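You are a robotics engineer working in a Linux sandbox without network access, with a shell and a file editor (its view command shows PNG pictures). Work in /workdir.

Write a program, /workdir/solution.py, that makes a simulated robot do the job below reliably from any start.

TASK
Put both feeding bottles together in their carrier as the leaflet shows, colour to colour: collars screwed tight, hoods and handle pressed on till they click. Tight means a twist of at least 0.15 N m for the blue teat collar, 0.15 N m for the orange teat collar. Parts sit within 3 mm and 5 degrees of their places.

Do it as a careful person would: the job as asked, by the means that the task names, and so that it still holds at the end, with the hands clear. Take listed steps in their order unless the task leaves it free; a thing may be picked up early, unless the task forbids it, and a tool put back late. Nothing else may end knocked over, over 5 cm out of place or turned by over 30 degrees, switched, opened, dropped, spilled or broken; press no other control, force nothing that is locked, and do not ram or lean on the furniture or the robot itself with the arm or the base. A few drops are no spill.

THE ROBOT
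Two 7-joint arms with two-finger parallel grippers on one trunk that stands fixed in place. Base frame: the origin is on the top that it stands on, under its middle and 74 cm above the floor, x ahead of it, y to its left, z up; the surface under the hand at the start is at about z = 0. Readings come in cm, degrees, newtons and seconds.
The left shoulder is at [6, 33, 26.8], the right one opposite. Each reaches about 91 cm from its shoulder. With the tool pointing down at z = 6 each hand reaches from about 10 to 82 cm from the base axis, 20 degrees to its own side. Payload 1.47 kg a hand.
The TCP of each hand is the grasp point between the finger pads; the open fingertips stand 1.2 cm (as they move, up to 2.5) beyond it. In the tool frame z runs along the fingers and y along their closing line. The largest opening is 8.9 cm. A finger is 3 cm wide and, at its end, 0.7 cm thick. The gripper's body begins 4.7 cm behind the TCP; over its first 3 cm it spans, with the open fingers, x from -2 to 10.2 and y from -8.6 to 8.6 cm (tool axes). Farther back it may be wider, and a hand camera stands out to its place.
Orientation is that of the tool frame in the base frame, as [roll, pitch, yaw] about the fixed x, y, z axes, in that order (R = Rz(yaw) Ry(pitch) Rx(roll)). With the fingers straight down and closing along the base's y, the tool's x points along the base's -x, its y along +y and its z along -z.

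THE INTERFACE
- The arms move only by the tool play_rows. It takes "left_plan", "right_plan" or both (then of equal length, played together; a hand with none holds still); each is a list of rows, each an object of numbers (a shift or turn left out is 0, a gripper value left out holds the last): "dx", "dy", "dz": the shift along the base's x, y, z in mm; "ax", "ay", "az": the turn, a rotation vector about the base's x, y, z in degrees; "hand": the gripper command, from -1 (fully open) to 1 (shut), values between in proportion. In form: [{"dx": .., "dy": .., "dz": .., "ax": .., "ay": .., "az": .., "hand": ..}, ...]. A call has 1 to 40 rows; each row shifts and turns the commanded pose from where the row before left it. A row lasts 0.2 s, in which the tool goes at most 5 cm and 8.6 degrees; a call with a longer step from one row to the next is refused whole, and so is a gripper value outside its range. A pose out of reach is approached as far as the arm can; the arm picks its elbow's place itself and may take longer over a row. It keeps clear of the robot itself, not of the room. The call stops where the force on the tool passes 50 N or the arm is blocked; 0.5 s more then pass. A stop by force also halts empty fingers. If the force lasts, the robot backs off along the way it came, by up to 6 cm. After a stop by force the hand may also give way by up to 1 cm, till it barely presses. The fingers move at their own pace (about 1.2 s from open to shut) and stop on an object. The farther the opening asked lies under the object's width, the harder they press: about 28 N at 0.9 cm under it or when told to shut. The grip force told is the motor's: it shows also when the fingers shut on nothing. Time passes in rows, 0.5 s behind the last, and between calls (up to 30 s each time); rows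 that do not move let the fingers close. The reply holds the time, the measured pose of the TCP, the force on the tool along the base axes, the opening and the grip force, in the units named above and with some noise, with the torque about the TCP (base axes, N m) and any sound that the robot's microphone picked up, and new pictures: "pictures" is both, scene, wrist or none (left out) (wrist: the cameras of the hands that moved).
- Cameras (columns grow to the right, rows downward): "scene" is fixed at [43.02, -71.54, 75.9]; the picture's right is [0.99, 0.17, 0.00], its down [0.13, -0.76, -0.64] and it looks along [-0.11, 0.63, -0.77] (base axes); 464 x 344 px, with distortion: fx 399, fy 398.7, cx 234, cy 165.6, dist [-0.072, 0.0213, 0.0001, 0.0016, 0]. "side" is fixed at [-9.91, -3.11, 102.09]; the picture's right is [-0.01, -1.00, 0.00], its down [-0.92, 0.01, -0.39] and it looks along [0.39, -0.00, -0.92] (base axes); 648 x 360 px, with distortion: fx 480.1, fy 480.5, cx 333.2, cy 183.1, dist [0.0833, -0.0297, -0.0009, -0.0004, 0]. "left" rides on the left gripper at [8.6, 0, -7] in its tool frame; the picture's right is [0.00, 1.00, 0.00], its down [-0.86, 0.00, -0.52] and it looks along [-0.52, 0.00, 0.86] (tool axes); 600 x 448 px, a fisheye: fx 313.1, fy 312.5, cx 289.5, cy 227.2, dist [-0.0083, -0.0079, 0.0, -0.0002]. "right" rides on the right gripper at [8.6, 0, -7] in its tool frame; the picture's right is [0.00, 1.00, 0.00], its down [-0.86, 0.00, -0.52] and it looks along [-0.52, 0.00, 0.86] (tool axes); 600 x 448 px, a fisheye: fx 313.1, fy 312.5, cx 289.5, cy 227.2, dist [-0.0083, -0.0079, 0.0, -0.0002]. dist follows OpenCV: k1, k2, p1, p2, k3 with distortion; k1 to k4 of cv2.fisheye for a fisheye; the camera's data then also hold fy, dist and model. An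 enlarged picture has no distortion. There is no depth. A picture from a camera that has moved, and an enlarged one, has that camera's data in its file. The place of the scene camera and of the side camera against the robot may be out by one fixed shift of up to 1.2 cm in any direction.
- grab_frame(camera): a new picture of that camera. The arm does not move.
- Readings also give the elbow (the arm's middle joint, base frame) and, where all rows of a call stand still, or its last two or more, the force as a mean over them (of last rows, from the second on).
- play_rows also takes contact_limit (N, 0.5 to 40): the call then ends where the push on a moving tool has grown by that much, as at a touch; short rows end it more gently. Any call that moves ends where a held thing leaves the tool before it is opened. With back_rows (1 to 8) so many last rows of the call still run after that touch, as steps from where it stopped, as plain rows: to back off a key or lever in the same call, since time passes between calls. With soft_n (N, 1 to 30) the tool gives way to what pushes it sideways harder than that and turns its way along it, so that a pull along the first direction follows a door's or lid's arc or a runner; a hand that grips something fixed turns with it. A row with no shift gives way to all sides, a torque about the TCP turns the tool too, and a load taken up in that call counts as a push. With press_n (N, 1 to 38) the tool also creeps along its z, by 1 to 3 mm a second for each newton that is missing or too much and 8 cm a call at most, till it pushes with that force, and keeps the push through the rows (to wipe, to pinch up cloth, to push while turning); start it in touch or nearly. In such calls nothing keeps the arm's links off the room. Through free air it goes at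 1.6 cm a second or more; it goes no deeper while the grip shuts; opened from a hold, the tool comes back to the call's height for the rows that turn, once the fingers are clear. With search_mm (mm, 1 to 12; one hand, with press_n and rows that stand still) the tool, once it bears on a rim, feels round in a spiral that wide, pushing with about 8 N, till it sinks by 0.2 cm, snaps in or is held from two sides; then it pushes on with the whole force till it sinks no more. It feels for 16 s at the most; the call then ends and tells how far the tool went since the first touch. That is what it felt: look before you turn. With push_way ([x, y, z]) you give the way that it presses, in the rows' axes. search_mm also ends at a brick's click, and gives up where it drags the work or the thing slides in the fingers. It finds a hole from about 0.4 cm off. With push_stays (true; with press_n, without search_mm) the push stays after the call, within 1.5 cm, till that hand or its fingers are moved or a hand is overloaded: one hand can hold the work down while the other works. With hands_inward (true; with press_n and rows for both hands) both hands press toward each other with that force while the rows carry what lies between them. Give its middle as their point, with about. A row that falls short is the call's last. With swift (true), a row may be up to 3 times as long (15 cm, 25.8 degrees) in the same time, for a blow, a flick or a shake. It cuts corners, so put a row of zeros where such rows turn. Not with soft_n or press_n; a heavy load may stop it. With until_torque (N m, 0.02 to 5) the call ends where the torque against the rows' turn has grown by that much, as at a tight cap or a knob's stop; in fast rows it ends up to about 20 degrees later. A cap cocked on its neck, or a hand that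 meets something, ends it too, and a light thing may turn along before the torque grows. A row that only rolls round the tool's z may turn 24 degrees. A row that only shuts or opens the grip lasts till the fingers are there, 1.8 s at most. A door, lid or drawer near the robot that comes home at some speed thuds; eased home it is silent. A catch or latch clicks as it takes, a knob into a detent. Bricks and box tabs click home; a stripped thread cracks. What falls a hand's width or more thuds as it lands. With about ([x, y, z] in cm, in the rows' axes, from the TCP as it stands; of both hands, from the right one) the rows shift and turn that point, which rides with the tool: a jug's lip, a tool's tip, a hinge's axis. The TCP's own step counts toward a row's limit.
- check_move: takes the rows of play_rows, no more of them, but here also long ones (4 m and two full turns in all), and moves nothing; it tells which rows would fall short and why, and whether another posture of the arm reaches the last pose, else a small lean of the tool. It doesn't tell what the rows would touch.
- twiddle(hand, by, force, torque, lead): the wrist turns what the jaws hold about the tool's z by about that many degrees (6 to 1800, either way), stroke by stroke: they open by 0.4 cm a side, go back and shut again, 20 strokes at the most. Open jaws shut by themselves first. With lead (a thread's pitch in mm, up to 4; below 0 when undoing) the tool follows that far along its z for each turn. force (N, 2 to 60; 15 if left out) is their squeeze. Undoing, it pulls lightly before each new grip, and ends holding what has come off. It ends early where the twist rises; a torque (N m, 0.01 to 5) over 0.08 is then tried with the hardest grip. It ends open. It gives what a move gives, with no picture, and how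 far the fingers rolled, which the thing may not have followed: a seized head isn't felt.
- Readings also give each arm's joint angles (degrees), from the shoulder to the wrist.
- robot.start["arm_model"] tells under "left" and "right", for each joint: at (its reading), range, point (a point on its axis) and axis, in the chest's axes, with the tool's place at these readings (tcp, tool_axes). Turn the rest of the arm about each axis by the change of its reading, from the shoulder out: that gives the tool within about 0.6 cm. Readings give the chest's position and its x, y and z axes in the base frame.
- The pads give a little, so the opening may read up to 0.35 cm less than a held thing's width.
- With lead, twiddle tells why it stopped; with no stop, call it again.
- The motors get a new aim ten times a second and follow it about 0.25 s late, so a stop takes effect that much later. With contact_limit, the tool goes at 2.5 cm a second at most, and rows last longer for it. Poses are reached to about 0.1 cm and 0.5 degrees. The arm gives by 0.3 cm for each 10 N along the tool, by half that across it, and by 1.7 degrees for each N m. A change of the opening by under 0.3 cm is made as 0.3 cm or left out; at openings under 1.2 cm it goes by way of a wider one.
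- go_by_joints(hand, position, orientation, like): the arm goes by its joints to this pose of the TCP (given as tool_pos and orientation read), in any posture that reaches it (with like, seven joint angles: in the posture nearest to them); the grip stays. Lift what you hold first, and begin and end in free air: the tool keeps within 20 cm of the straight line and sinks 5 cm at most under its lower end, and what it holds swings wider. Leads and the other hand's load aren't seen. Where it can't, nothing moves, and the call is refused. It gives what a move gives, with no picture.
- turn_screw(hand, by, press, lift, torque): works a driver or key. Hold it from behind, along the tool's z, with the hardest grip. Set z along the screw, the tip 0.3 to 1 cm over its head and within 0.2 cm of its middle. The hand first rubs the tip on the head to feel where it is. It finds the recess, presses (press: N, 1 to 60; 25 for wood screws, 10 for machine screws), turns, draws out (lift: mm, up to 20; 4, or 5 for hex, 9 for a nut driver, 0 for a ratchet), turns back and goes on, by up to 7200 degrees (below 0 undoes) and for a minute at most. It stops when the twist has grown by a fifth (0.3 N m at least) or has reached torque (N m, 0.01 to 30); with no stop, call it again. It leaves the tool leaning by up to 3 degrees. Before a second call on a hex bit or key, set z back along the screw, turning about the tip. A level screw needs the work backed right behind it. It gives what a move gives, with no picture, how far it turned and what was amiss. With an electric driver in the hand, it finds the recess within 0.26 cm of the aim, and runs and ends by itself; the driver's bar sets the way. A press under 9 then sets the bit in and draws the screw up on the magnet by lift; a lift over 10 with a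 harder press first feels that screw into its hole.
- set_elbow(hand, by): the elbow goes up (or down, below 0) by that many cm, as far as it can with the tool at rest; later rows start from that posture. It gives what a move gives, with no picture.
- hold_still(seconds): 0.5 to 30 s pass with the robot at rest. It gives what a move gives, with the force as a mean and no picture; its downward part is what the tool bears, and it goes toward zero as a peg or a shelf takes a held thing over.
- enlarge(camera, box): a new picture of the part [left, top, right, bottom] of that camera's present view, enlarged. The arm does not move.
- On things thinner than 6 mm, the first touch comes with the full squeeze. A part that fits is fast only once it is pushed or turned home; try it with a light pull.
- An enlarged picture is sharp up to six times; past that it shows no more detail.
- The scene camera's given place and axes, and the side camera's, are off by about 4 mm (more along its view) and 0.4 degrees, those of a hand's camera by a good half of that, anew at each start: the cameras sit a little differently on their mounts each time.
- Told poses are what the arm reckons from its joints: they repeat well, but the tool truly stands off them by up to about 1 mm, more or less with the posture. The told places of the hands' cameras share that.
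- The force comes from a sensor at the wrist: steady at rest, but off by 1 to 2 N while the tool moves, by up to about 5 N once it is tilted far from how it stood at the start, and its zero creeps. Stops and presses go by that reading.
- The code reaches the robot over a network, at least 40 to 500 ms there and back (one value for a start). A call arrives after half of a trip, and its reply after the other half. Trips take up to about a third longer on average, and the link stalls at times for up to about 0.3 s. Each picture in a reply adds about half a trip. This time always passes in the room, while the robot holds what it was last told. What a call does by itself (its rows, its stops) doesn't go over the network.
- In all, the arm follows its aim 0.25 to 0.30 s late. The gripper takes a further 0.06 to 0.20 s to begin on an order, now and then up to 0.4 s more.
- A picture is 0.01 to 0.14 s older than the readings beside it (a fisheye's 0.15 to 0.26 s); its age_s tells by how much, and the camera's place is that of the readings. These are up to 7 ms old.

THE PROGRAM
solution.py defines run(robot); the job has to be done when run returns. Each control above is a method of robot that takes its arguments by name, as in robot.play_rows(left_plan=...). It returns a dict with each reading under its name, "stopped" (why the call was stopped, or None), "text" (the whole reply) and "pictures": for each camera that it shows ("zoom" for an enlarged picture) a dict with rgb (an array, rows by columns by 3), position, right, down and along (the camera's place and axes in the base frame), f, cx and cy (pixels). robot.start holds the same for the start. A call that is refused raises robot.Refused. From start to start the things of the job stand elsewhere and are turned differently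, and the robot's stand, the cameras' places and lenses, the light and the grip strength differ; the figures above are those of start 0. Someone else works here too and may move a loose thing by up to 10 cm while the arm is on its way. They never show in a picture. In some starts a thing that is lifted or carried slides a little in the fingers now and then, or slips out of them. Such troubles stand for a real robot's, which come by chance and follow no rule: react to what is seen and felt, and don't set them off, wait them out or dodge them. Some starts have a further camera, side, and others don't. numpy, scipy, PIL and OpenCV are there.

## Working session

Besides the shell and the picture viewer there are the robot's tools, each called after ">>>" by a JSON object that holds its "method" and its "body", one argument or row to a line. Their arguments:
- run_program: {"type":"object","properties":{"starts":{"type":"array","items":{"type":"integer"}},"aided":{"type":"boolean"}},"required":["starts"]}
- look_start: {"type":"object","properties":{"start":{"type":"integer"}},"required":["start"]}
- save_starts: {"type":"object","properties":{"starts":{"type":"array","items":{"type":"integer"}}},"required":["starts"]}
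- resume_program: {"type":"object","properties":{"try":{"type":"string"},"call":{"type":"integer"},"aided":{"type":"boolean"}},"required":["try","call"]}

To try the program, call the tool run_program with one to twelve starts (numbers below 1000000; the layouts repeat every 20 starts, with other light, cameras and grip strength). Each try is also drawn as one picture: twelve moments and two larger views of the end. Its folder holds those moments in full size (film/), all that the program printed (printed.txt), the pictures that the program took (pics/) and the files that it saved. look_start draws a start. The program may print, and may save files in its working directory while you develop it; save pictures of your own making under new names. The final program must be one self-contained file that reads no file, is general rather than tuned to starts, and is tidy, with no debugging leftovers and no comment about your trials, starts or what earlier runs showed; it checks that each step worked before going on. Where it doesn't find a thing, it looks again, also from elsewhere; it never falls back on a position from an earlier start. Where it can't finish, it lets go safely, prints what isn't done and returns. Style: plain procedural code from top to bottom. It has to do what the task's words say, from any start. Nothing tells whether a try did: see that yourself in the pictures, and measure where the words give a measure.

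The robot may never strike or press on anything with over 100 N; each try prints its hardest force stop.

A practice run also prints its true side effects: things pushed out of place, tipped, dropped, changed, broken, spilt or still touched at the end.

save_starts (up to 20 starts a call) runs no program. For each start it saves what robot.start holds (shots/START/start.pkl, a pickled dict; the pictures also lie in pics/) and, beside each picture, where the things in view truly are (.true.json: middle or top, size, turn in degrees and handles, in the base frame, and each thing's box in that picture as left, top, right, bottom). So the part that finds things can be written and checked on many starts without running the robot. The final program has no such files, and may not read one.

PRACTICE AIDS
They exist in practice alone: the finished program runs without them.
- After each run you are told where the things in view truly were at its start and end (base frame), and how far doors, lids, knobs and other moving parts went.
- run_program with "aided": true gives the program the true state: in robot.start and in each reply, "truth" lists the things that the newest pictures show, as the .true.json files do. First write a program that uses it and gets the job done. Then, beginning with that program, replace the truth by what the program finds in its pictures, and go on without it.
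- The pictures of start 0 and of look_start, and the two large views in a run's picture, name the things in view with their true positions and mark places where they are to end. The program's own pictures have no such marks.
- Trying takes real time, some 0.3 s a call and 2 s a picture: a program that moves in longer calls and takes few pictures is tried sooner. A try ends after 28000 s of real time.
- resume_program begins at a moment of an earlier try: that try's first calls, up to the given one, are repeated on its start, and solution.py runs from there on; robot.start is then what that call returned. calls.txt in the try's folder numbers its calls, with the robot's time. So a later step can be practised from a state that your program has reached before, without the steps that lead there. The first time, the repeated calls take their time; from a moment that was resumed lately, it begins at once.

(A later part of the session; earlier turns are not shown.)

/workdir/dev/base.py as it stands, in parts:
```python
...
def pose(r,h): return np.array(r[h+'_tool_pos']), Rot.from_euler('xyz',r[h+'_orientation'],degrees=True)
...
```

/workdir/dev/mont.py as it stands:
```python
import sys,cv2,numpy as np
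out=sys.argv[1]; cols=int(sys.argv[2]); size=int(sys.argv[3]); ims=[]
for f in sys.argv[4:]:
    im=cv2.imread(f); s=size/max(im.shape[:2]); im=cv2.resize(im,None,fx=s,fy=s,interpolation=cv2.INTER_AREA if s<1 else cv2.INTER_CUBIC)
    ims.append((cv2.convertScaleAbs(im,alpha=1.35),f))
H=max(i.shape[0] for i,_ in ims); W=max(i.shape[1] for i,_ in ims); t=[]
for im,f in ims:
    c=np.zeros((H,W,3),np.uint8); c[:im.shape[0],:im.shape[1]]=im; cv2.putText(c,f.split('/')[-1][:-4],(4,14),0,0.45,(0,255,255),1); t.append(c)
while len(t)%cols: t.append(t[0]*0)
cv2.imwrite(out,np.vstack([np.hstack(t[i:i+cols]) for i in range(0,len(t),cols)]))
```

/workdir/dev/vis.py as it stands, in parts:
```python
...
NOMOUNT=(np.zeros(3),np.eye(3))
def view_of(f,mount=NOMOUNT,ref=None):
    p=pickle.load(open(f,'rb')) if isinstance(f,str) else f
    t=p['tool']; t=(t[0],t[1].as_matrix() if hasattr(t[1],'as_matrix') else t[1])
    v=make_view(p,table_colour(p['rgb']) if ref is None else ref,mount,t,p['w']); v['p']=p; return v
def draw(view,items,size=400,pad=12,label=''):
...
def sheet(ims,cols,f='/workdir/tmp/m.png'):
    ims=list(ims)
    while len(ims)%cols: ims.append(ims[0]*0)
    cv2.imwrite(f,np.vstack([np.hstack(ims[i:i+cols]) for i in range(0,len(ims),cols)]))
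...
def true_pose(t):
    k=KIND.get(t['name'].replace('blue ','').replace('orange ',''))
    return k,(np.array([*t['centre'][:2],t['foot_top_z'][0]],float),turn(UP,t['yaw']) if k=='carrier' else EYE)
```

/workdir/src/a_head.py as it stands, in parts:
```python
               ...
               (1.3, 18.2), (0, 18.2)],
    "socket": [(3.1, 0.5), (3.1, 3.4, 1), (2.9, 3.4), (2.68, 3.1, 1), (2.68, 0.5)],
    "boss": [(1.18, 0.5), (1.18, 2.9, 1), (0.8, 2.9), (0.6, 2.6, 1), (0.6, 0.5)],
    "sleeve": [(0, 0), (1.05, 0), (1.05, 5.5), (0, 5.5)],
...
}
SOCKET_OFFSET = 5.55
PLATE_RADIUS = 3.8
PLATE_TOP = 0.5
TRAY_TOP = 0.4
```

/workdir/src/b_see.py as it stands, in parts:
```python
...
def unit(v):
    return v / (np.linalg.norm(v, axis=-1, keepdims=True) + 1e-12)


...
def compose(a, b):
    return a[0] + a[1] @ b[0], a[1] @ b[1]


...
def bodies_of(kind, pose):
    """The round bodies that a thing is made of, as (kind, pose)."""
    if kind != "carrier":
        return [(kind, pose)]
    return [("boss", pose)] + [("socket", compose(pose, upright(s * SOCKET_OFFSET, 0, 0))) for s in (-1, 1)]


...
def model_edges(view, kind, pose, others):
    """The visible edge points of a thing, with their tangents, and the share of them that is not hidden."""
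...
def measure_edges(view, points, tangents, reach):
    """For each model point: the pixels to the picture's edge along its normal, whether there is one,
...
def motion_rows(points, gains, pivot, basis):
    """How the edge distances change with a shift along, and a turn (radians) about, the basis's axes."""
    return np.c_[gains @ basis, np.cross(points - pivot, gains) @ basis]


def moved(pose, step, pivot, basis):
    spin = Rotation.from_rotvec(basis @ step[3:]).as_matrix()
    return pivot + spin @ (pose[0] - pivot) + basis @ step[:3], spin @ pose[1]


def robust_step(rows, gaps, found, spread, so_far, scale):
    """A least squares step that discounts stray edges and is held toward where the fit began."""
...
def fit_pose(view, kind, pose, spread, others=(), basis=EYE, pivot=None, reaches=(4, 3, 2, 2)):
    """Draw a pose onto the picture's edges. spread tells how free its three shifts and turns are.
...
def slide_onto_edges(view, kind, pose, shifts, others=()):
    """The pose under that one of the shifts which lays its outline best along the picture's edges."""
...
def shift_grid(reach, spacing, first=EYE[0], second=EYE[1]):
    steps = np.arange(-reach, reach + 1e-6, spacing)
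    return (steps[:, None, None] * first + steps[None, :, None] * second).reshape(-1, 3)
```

```bash
cd /workdir && cut -c1-300 runs/012_start0/log.txt | sed 's/ J \[[^]]*\]//' | grep -v '^go' | head -120
```

```text
0 -61.4 [-0.08, -0.06, 0.04] [0.49, -0.13, 0.09] []
   TRUE [('blue feeding ', [32.7, -0.7, 5.8], -91.0, 0), ('blue teat col', [32.7, -0.7, 11.1], -141.0, 0)]
1 -62.7 [0.26, -0.34, 0.15] [0.06, 0.01, 0.0] []
   TRUE [('blue feeding ', [32.7, -0.7, 5.8], -91.0, 0), ('blue teat col', [32.6, -0.7, 11.1], -142.0, 0)]
2 -64.2 [-0.11, 0.02, -0.02] [0.52, -0.29, 0.15] []
   TRUE [('blue feeding ', [32.6, -0.7, 5.8], -91.0, 0), ('blue teat col', [32.6, -0.7, 11.1], -143.0, 0)]
3 -65.4 [0.12, -0.23, 0.25] [0.25, -0.05, -0.09] []
   TRUE [('blue feeding ', [32.7, -0.7, 5.8], -91.0, 0), ('blue teat col', [32.7, -0.7, 11.1], -144.0, 0)]
4 -66.8 [-0.15, -0.09, 0.23] [0.49, -0.18, -0.09] []
   TRUE [('blue feeding ', [32.7, -0.7, 5.8], -92.0, 0), ('blue teat col', [32.6, -0.7, 11.1], -146.0, 0)]
5 -68.3 [0.1, -0.2, 0.54] [0.21, -0.08, -0.38] []
   TRUE [('blue feeding ', [32.7, -0.7, 5.8], -92.0, 0), ('blue teat col', [32.6, -0.7, 11.1], -147.0, 0)]
6 -69.6 [-0.01, -0.12, 0.42] [0.3, -0.1, -0.24] []
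   TRUE [('blue feeding ', [32.6, -0.7, 5.8], -92.0, 0), ('blue teat col', [32.6, -0.7, 11.1], -148.0, 0)]
7 -70.7 [0.04, -0.14, 0.67] [0.29, -0.15, -0.52] []
   TRUE [('blue feeding ', [32.6, -0.7, 5.8], -92.0, 0), ('blue teat col', [32.6, -0.7, 11.1], -148.0, 0)]
time_s: 274.0
left_tool_pos: [32.82, 0.3, 6.59]
left_orientation: [-179.6, -74.9, -101.4]
left_ft_force: [-5.0, -1.8, 3.8]
left_mean force: [-4.56, -1.98, 3.02]
left_torque: [0.29, -0.15, -0.52]
left_grip_width: 5.11
left_grasp_force: 27.8
left_joint angles: [55.2, 27.1, -34.6, 145.1, 101.9, 87.0, -165.1]
left_elbow: [18.3, 20.61, 50.91]
right_tool_pos: [32.61, -0.78, 12.74]
right_orientation: [-179.8, 0.0, -70.7]
right_ft_force: [3.3, 0.1, -0.4]
right_mean force: [2.68, -0.29, 0.04]
right_torque: [0.04, -0.14, 0.67]
right_grip_width: 4.68
right_grasp_force: 27.5
right_joint angles: [75.9, -1.7, -25.4, 136.7, -1.2, 44.6, 122.1]
right_elbow: [9.1, -29.8, 56.21]
right joints allow a turn about the tool's z of: [50.0, -290.0]
chest position: [0.02, 0.01, 26.8]
chest axes: [[1.0, 0.0, 0.0], [0.0, 1.0, 0.0], [0.0, 0.0, 1.0]]
grip t=276.2 right [32.62, -0.77, 12.74] [-179.8, 0.0, -71.8] F [0.45, -0.12, -0.15] T [0.01, -0.02, 0.0] w 6.19 0.1  
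   TRUE [('bottle carrie', [27.2, 0.0, 1.7], -7.0, 0), ('blue feeding ', [32.7, -0.7, 5.8], -91.0, 0), ('blue teat col', [32.7, -0.7, 11.2], -147.0, 0)]
play t=278.6 right [32.59, -0.8, 24.74] [-180.0, -0.1, -71.9] F [-0.18, -0.21, 0.17] T [0.03, -0.02, -0.01] w 6.19 0.1  
grip t=280.6 left [32.91, 0.31, 6.59] [180.0, -74.9, -99.9] F [-1.63, -2.53, 2.06] T [0.36, -0.09, 0.18] w 7.99 0.1  
play t=283.4 left [34.36, 24.37, 29.54] [180.0, -75.0, -99.9] F [-2.32, -2.03, 2.11] T [0.29, -0.09, 0.18] w 7.99 0.1  
grip t=293.4 right [24.7, -28.91, 4.24] [-179.9, -0.1, 0.0] F [-0.13, -0.11, -0.03] T [0.04, -0.02, -0.01] w 4.25 16.4  
play t=296.7 right [24.67, -28.86, 25.93] [-179.9, -0.1, 0.0] F [-0.14, -0.09, -0.45] T [0.03, -0.02, -0.01] w 4.25 15.9  
   TRUE [('bottle carrie', [27.2, 0.0, 1.7], -7.0, 0), ('blue feeding ', [32.7, -0.7, 5.8], -91.0, 0), ('blue teat col', [32.7, -0.7, 11.1], -147.0, 0), ('blue bottle h', [21.1, 31.6, 2.7], 114.0, 0), ('orange bottle', [32.7, -0.7, 14.6], 85.0, 0)]
play t=307.8 right [32.75, -0.65, 15.52] [-179.9, -0.1, -0.1] F [-0.84, -1.27, 6.21] T [-0.08, 0.0, 0.0] w 4.51 28.0  
   | 
   TRUE [('blue bottle h', [21.1, 31.6, 2.7], 114.0, 0), ('orange bottle', [32.7, -0.6, 14.1], 85.0, 0)]
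play t=310.2 right [32.77, -0.59, 15.52] [-179.9, -0.1, 0.0] F [-1.56, -2.37, 11.57] T [-0.07, 0.04, 0.0] w 4.51 27.4  
   | 
   TRUE [('blue bottle h', [21.1, 31.6, 2.7], 114.0, 0), ('orange bottle', [32.7, -0.6, 14.1], 85.0, 0)]
play t=312.6 right [32.79, -0.56, 15.51] [-179.7, -0.2, 0.0] F [-1.94, -3.22, 15.45] T [-0.12, 0.01, 0.0] w 4.49 27.6  
   | 
   TRUE [('blue bottle h', [21.1, 31.6, 2.7], 114.0, 0), ('orange bottle', [32.7, -0.5, 14.1], 85.0, 0)]
play t=315.1 right [32.83, -0.51, 15.34] [-179.7, -0.2, 0.0] F [-2.16, -3.55, 18.34] T [-0.11, -0.01, 0.03] w 4.51 27.6  
   | 
   TRUE [('blue bottle h', [21.1, 31.6, 2.7], 114.0, 0), ('orange bottle', [32.8, -0.5, 14.1], 84.0, 0)]
play t=317.7 right [32.89, -0.46, 14.41] [-179.6, -0.3, 0.0] F [-1.91, -3.73, 19.17] T [-0.08, 0.06, 0.1] w 4.49 28.0  
   | 
   TRUE [('blue bottle h', [21.1, 31.6, 2.7], 114.0, 0), ('orange bottle', [32.7, -0.4, 14.0], 82.0, 0)]
play t=320.1 right [33.02, -0.42, 14.05] [-179.7, -0.2, 0.0] F [-4.05, -6.08, 29.32] T [-0.28, 0.12, 0.04] w 4.49 27.6  
   | 
   TRUE [('blue bottle h', [21.1, 31.6, 2.7], 114.0, 0), ('orange bottle', [32.8, -0.4, 14.0], 81.0, 0)]
grip t=323.3 right [33.06, -0.44, 14.09] [-179.8, -0.3, 0.0] F [-0.29, -0.24, -0.1] T [0.03, -0.03, 0.0] w 6.48 0.0  
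play t=325.3 right [32.67, -0.74, 24.56] [179.8, 0.0, -0.1] F [-0.26, -0.56, 0.2] T [0.05, -0.03, -0.01] w 6.48 0.0  
   TRUE [('bottle carrie', [27.3, 0.2, 1.7], -7.0, 0), ('blue feeding ', [32.8, -0.4, 5.8], -95.0, 0), ('blue teat col', [32.8, -0.4, 11.1], -151.0, 0), ('blue bottle h', [21.1, 31.6, 2.7], 114.0, 0), ('orange bottle', [32.9, -0.4, 14.1], 81.0, 0)]
grip t=338.9 right [39.34, -45.78, 19.41] [-179.7, 0.0, -179.9] F [-0.21, -0.25, -0.09] T [0.04, -0.04, 0.0] w 3.36 21.9  
```

```bash
cd /workdir && cut -c1-500 runs/012_start0/log.txt | grep '^go' | sed -n '5,20p'; cd runs/012_start0; ls pics | grep right.png | tr '\n' ' '; python3 ../../dev/mont.py ../../tmp/m.png 3 600 $(ls pics/*right.png | head -6)
```

```text
go t=299.5 right [32.66, -0.77, 26.03] [-179.9, -0.1, -0.1] F [-0.04, 0.57, -0.21] T [0.02, -0.07, -0.01] w 4.25 15.8 J [103.9, -17.3, -48.3, 123.0, -13.8, 69.1, 62.0]  
go t=301.1 right [32.65, -0.78, 21.0] [180.0, -0.1, 0.0] F [-0.02, 0.24, -0.44] T [0.0, -0.01, 0.0] w 4.25 16.4 J [103.1, -13.7, -49.9, 129.1, -12.0, 60.2, 60.1]  
go t=305.2 right [32.73, -0.73, 15.95] [180.0, -0.1, -0.1] F [0.2, -0.2, -0.2] T [0.04, 0.02, -0.01] w 4.44 20.4 J [102.9, -7.3, -51.7, 133.9, -7.5, 50.9, 56.2] STOP stopped in row 15 (right hand): the force on the tool changed by as much as was asked; the commanded pose now lies on the row's line, as far along as the tool got 
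go t=331.9 right [39.32, -45.78, 27.97] [-179.7, 0.0, -179.9] F [0.06, -0.36, -0.3] T [0.01, 0.01, -0.01] w 6.48 0.0 J [17.4, -28.4, -31.6, 131.0, -15.3, 74.3, 173.2]  
go t=336.5 right [39.34, -45.79, 19.4] [-179.7, 0.0, -179.9] F [-0.1, -0.21, -0.17] T [0.05, -0.05, 0.0] w 6.48 0.0 J [11.9, -22.9, -30.7, 142.2, -13.8, 58.4, 170.5]  
go t=341.2 right [39.27, -45.8, 39.96] [-179.9, 0.0, -179.9] F [-0.35, 0.07, -0.2] T [0.05, -0.03, 0.0] w 3.36 21.9 J [14.5, -25.1, -26.0, 110.0, -10.8, 92.8, 170.1]  
go t=344.5 right [31.91, -18.16, 40.04] [179.8, 0.1, 126.0] F [0.1, -0.2, -0.3] T [0.05, 0.0, 0.0] w 3.36 22.5 J [-108.8, -89.9, 20.1, 106.0, 53.2, 154.4, 175.5]  {'right hand out of reach, approached as far as the arm can': "row 8 (row 8: the arm would meet the robot's body; short by 3.1 cm and 6.0 degrees)"}
go t=346.3 right [31.97, -18.16, 39.93] [179.8, 0.1, 126.0] F [0.3, -0.4, -0.4] T [0.08, 0.04, 0.0] w 3.36 21.6 J [-108.8, -90.1, 20.1, 106.3, 53.3, 154.4, 175.6]  {'right hand out of reach, approached as far as the arm can': "row 1 (row 1: the arm would meet the robot's body; short by 4.0 cm and 0.0 degrees)"}
199_right.png 203_right.png 205_right.png 206_right.png 221_right.png 224_right.png 229_right.png 
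```

View /workdir/tmp/m.png

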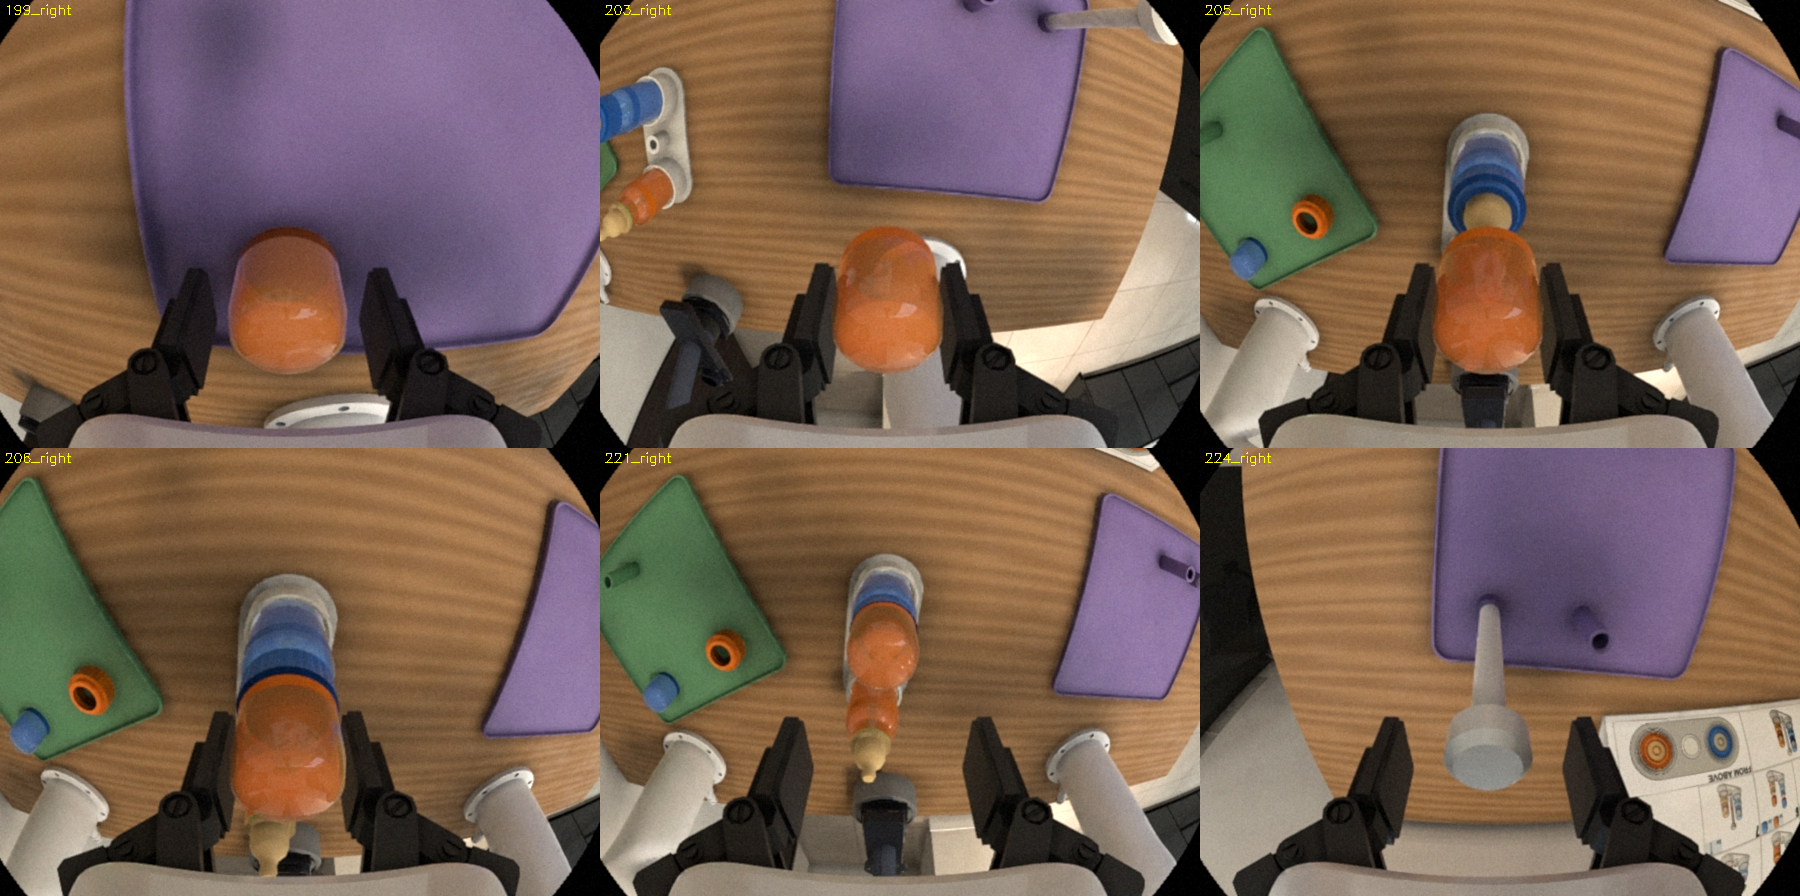

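```bash
cd /workdir && grep -n "^go t=2[89]" runs/012_start0/log.txt | cut -c1-260; cat > dev/shapefit.py <<'E'
import sys; sys.path.insert(0,'/workdir/dev')
from vis import *
def remount(v,m):
    p=v['p']; ax=np.array([p['right'],p['down'],p['along']],float).T
    v['eye']=p['position']+ax@m[0]; v['axes']=ax@m[1]
def classes(kind,pose,pts):
    """per point: key, radial dir"""
    keys=[];rad=[]
    B=bodies_of(kind,pose)
    for x in pts:
        best=None
        for k,p in B:
            l=p[1].T@(x-p[0]); r=np.hypot(l[0],l[1]); c=SHAPES[k]['corners']; d=np.hypot(c[:,0]-r,c[:,1]-l[2])
            u=p[1]@np.array([l[0]/r,l[1]/r,0])
            if d.min()<1e-3: best=((k,tuple(c[d.argmin()])),u); break
            for a,b in zip(c[:-1],c[1:]):
                t=np.clip(np.dot([r-a[0],l[2]-a[1]],b-a)/np.dot(b-a,b-a),0,1)
                if np.linalg.norm(a+t*(b-a)-[r,l[2]])<1e-3: best=((k,'seg',tuple(a),tuple(b)),u)
        if best is None:
            l=pose[1].T@(x-pose[0]); s=np.clip(l[0],-SOCKET_OFFSET,SOCKET_OFFSET); best=(('plate',round(l[2],2),'end' if abs(l[0])>SOCKET_OFFSET else 'side'),pose[1]@unit(np.array([l[0]-s,l[1],0])))
        keys.append(best[0]); rad.append(best[1])
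    return keys,np.array(rad)
if __name__=='__main__':
    G=[]
    for s in (3,12,17,7):
        for h in ('left','right'):
            fs=sorted(glob.glob(f'/workdir/runs/008_start{s}/cal*{h}.pkl'))
            if s==7 and h=='left': continue
            V=[view_of(f) for f in fs]; k,pose=true_pose([t for t in V[0]['p']['truth'] if t['name']=='bottle carrier'][0])
            if s==7: pose=slide_onto_edges(V[0],k,pose,shift_grid(9,0.25))[0]
            G.append(dict(V=V,pose=pose,true=pose,mount=NOMOUNT,name=f'{s}{h}'))
    for it in range(4):
        R=[];keys_all={}
        for gi,g in enumerate(G):
            for v in g['V']:
                remount(v,g['mount'])
                p=g['pose']
                if it<2:
                    p=slide_onto_edges(v,'carrier',p,shift_grid(0.8,0.08))[0]
                    p,sup=fit_pose(v,'carrier',p,[.5,.5,.5,1,1,2])
                pts,tan=model_edges(v,'carrier',p,[]); gaps,found,gains=measure_edges(v,pts,tan,2.5)
                common=g['pose'][0]+(pts-p[0])@p[1]@g['pose'][1].T
                gaps=gaps+np.sum(gains*(pts-common),1)
                keys,rad=classes('carrier',p,pts)
                for k in keys: keys_all.setdefault(k,len(keys_all))
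                sock=np.array([k[0]=='socket' or k[-1]=='end' for k in keys])*np.sign((pts-p[0])@p[1][:,0])*(gains@p[1][:,0])
                R.append((gi,np.c_[-motion_rows(pts,gains,v['eye'],v['axes']),motion_rows(pts,gains,g['pose'][0],EYE)[:,[0,1,5]]],gaps,found,keys,np.sum(gains*rad,1),gains[:,2],sock))
        n=9*len(G); N=n+2*len(keys_all)+1; A=[];
        for gi,r,gaps,found,keys,gr,gz,sock in R:
            a=np.zeros((len(r),N)); a[:,9*gi:9*gi+9]=r; idx=np.array([keys_all[k] for k in keys]); a[np.arange(len(r)),n+2*idx]=gr; a[np.arange(len(r)),n+2*idx+1]=gz; a[:,-1]=sock; A.append(a)
        A=np.vstack(A); b=np.concatenate([r[2] for r in R]); f=np.concatenate([r[3] for r in R])
        spread=np.r_[np.tile([.3,.3,.3,.005,.005,.005,1,1,.1],len(G)),np.tile([.03,.03],len(keys_all)),0.02]
        for k,i in keys_all.items():
            if k[1]=='seg' or k[:2]==('socket',(3.1,3.4)) or k[:2]==('plate',0): spread[n+2*i+1]=1e-4
        x=robust_step(A,b,f,spread,np.zeros(N),0.7)
        for gi,g in enumerate(G):
            s=x[9*gi:9*gi+9]; g['mount']=compose(g['mount'],(s[:3],Rotation.from_rotvec(s[3:6]).as_matrix())); g['pose']=moved(g['pose'],np.r_[s[6:8],0,0,0,s[8]],g['pose'][0],EYE)
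        res=b-A@x; print(it,np.mean(f&(abs(res)<1)),np.median(abs(res[f])))
    allk=sum([r[4] for r in R],[])
    for k,i in keys_all.items():
        m=np.array([q==k for q in allk]); print(k,m.sum(),'found %.2f in %.2f'%(f[m].mean(),np.mean(f[m]&(abs(res[m])<1))),'dr %.3f dz %.3f'%tuple(x[n+2*i:n+2*i+2]))
    print('offset',x[-1])
    for g in G: print(g['name'],g['mount'][0],Rotation.from_matrix(g['mount'][1]).as_rotvec(degrees=True),g['pose'][0]-g['true'][0])
    pickle.dump({g['name']:g['mount'] for g in G},open('/workdir/tmp/mounts.pkl','wb'))
    ims=[]
    for g in G[:3]:
        v=g['V'][1]; remount(v,g['mount']); ims.append(draw(v,[('carrier',g['pose'],[])],640))
    sheet(ims,3)
E
python3 dev/shapefit.py
```

```text
44:go t=286.5 right [24.68, -28.87, 24.97] [-179.9, 0.2, 0.0] F [-0.33, -0.84, -0.25] T [0.02, -0.02, -0.01] w 6.19 0.0 J [69.6, -78.0, -32.0, 154.2, -31.6, 100.0, 56.1]  
45:go t=288.5 right [24.69, -28.91, 8.04] [-179.9, -0.1, 0.0] F [0.87, 0.02, -0.85] T [0.05, -0.02, 0.0] w 6.19 0.0 J [57.8, -78.1, -62.1, 176.7, -61.6, 79.6, 54.9]  
46:go t=291.2 right [24.7, -28.91, 4.23] [-179.9, -0.1, 0.0] F [0.01, -0.09, -0.32] T [0.04, -0.01, 0.0] w 6.19 0.1 J [58.2, -71.3, -74.3, 178.3, -73.8, 71.7, 56.5]  
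48:go t=295.7 right [24.67, -28.86, 25.93] [-179.9, -0.1, 0.0] F [-0.53, -0.19, 0.26] T [0.02, -0.03, -0.01] w 4.25 16.1 J [70.0, -77.4, -30.9, 152.8, -30.7, 100.8, 56.2]  
50:go t=299.5 right [32.66, -0.77, 26.03] [-179.9, -0.1, -0.1] F [-0.04, 0.57, -0.21] T [0.02, -0.07, -0.01] w 4.25 15.8 J [103.9, -17.3, -48.3, 123.0, -13.8, 69.1, 62.0]  
0 0.9252837040399455 0.16850859298048732
1 0.9522125498730504 0.15276520892974493
2 0.9479374886425586 0.15033926820989107
3 0.9479374886425586 0.1494556663218689
('boss', 'seg', (np.float64(1.18), np.float64(0.5)), (np.float64(1.18), np.float64(2.9))) 416 found 1.00 in 0.94 dr 0.019 dz -0.000
('boss', (np.float64(1.18), np.float64(2.9))) 688 found 1.00 in 0.99 dr 0.021 dz 0.081
('boss', (np.float64(0.6), np.float64(2.6))) 357 found 0.95 in 0.90 dr 0.005 dz 0.195
('socket', 'seg', (np.float64(3.1), np.float64(0.5)), (np.float64(3.1), np.float64(3.4))) 865 found 0.99 in 0.92 dr -0.002 dz -0.000
('socket', (np.float64(3.1), np.float64(3.4))) 3368 found 0.99 in 0.97 dr -0.002 dz -0.000
('socket', (np.float64(2.68), np.float64(3.1))) 2931 found 1.00 in 0.94 dr -0.033 dz 0.082
('plate', np.float64(0.5), 'end') 841 found 0.98 in 0.91 dr -0.015 dz -0.052
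('plate', np.float64(0.5), 'side') 1105 found 1.00 in 0.98 dr 0.003 dz -0.059
('plate', np.float64(0.0), 'end') 150 found 1.00 in 0.94 dr -0.034 dz 0.000
('plate', np.float64(0.0), 'side') 281 found 0.95 in 0.84 dr -0.034 dz 0.000
('socket', (np.float64(2.9), np.float64(3.4))) 4 found 1.00 in 1.00 dr -0.019 dz 0.014
offset 0.04285568302927767
3left [-0.03  0.1  -0.15] [-0.44  0.29  0.18] [-0.15  0.26  0.  ]
3right [-0.1  -0.16  0.35] [-0.04  0.48  0.23] [-0.05  0.05  0.  ]
12left [-0.06 -0.43 -0.23] [-0.42  0.04  0.02] [-0.34 -0.    0.  ]
12right [0.15 0.14 0.47] [-0.11 -0.15  0.48] [ 0.04 -0.07  0.  ]
17left [ 0.05  0.21 -0.23] [-0.19 -0.09 -0.01] [-0.02 -0.14  0.  ]
17right [0.05 0.25 0.47] [0.03 0.01 0.03] [ 0.06 -0.03  0.  ]
7right [-0.2   0.15  0.26] [-0.27 -0.14 -0.14] [ 0.24 -0.36  0.  ]
```

View /workdir/tmp/m.png

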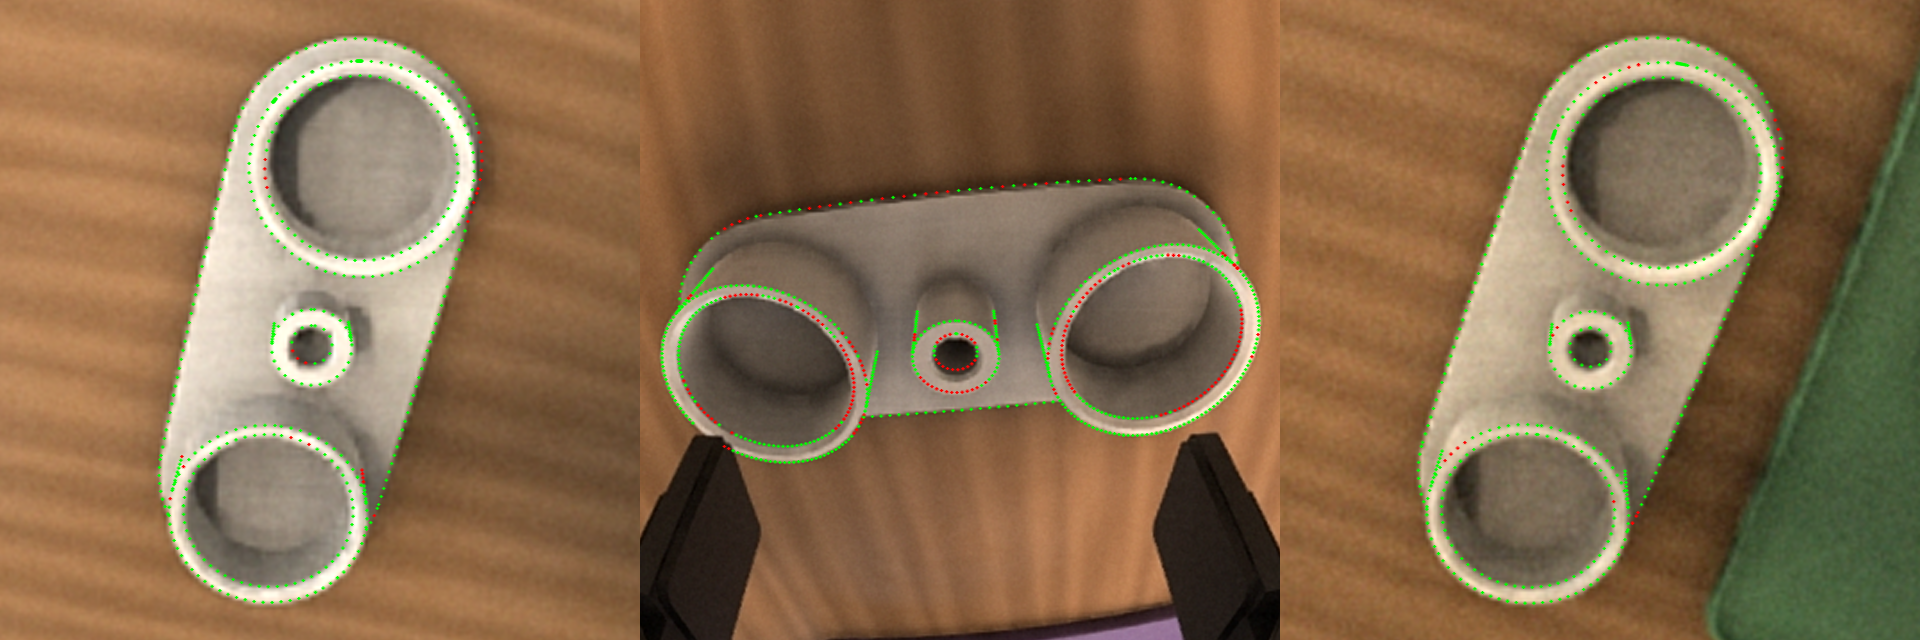

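```bash
cd /workdir && python3 - <<'E'
s=open('src/a_head.py').read()
s=s.replace('"socket": [(3.1, 0.5), (3.1, 3.4, 1), (2.9, 3.4), (2.68, 3.1, 1), (2.68, 0.5)]','"socket": [(3.1, 0.5), (3.1, 3.4, 1), (2.85, 3.4), (2.65, 3.2, 1), (2.65, 0.5)]')
s=s.replace('"boss": [(1.18, 0.5), (1.18, 2.9, 1), (0.8, 2.9), (0.6, 2.6, 1), (0.6, 0.5)]','"boss": [(1.2, 0.5), (1.2, 3.0, 1), (0.8, 3.0), (0.6, 2.8, 1), (0.6, 0.5)]')
s=s.replace('SOCKET_OFFSET = 5.55','SOCKET_OFFSET = 5.6').replace('PLATE_TOP = 0.5','PLATE_TOP = 0.45').replace('PLATE_RADIUS = 3.8','PLATE_RADIUS = 3.79')
open('src/a_head.py','w').write(s)
E
python3 dev/shapefit.py | sed 's/np.float64//g'; python3 - <<'E'
import pickle,glob,numpy as np
for s in (3,12,17):
  for f in sorted(glob.glob(f'/workdir/runs/008_start{s}/cal*left.pkl')):
    p=pickle.load(open(f,'rb')); t=p['tool']; R=t[1].as_matrix()
    print(f[-22:],t[0],(R.T@(p['position']-t[0])).round(2),(R.T@p['along']).round(4),p['age_s'])
E
```

```text
0 0.9556142909223478 0.1438395902493288
1 0.955626423690205 0.1425589941001974
2 0.956395084205735 0.14172094511766295
3 0.9558488848429677 0.14160284849822272
('boss', 'seg', ((1.2), (0.5)), ((1.2), (3.0))) 434 found 1.00 in 0.95 dr 0.001 dz -0.000
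('boss', ((1.2), (3.0))) 701 found 1.00 in 0.99 dr 0.001 dz -0.010
('boss', ((0.6), (2.8))) 357 found 1.00 in 0.98 dr 0.013 dz 0.057
('socket', 'seg', ((3.1), (0.5)), ((3.1), (3.4))) 865 found 0.99 in 0.92 dr -0.002 dz 0.000
('socket', ((3.1), (3.4))) 3365 found 1.00 in 0.97 dr -0.001 dz -0.000
('socket', ((2.65), (3.2))) 2898 found 1.00 in 0.95 dr -0.003 dz -0.010
('plate', (0.45), 'end') 823 found 0.98 in 0.91 dr -0.001 dz -0.035
('plate', (0.45), 'side') 1112 found 1.00 in 0.98 dr 0.015 dz -0.013
('plate', (0.0), 'end') 149 found 1.00 in 0.94 dr -0.025 dz 0.000
('plate', (0.0), 'side') 281 found 0.98 in 0.84 dr -0.027 dz 0.000
offset -0.006108444079650294
3left [-0.03  0.11 -0.16] [-0.41  0.3   0.18] [-0.16  0.27  0.  ]
3right [-0.1  -0.16  0.35] [-0.05  0.47  0.23] [-0.05  0.05  0.  ]
12left [-0.05 -0.41 -0.24] [-0.39  0.02  0.01] [-0.34 -0.01  0.  ]
12right [0.12 0.14 0.47] [-0.14 -0.05  0.32] [ 0.03 -0.07  0.  ]
17left [ 0.06  0.22 -0.24] [-0.19 -0.1   0.01] [-0.02 -0.14  0.  ]
17right [0.05 0.25 0.46] [0.03 0.01 0.03] [ 0.06 -0.03  0.  ]
7right [-0.19  0.15  0.25] [-0.26 -0.15 -0.13] [ 0.25 -0.36  0.  ]
8_start3/cal0_left.pkl [32.41 13.55 24.06] [ 8.64 -0.04 -6.97] [-5.156e-01  2.000e-04  8.568e-01] 0.202
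8_start3/cal1_left.pkl [32.41 13.55 24.06] [ 8.65 -0.05 -6.95] [-0.517   0.0018  0.856 ] 0.199
8_start3/cal2_left.pkl [32.41 13.55 24.06] [ 8.65 -0.05 -6.95] [-0.517   0.0018  0.856 ] 0.205
_start12/cal0_left.pkl [35.26 19.76 23.98] [ 8.63 -0.04 -6.98] [-0.5155 -0.0011  0.8569] 0.196
_start12/cal1_left.pkl [35.35 19.72 22.68] [ 8.67 -0.01 -6.97] [-5.152e-01 -4.000e-04  8.570e-01] 0.192
_start12/cal2_left.pkl [35.33 19.73 22.68] [ 8.65 -0.02 -6.98] [-5.153e-01 -5.000e-04  8.570e-01] 0.201
_start17/cal0_left.pkl [26.61 -4.27 23.97] [ 8.64 -0.04 -6.98] [-0.5174 -0.0016  0.8557] 0.167
_start17/cal1_left.pkl [26.7  -4.29  8.95] [ 8.63  0.05 -7.  ] [-5.165e-01  3.000e-04  8.563e-01] 0.178
_start17/cal2_left.pkl [26.74 -4.24 24.11] [ 8.51  0.08 -6.97] [-0.5173 -0.0009  0.8558] 0.182
```

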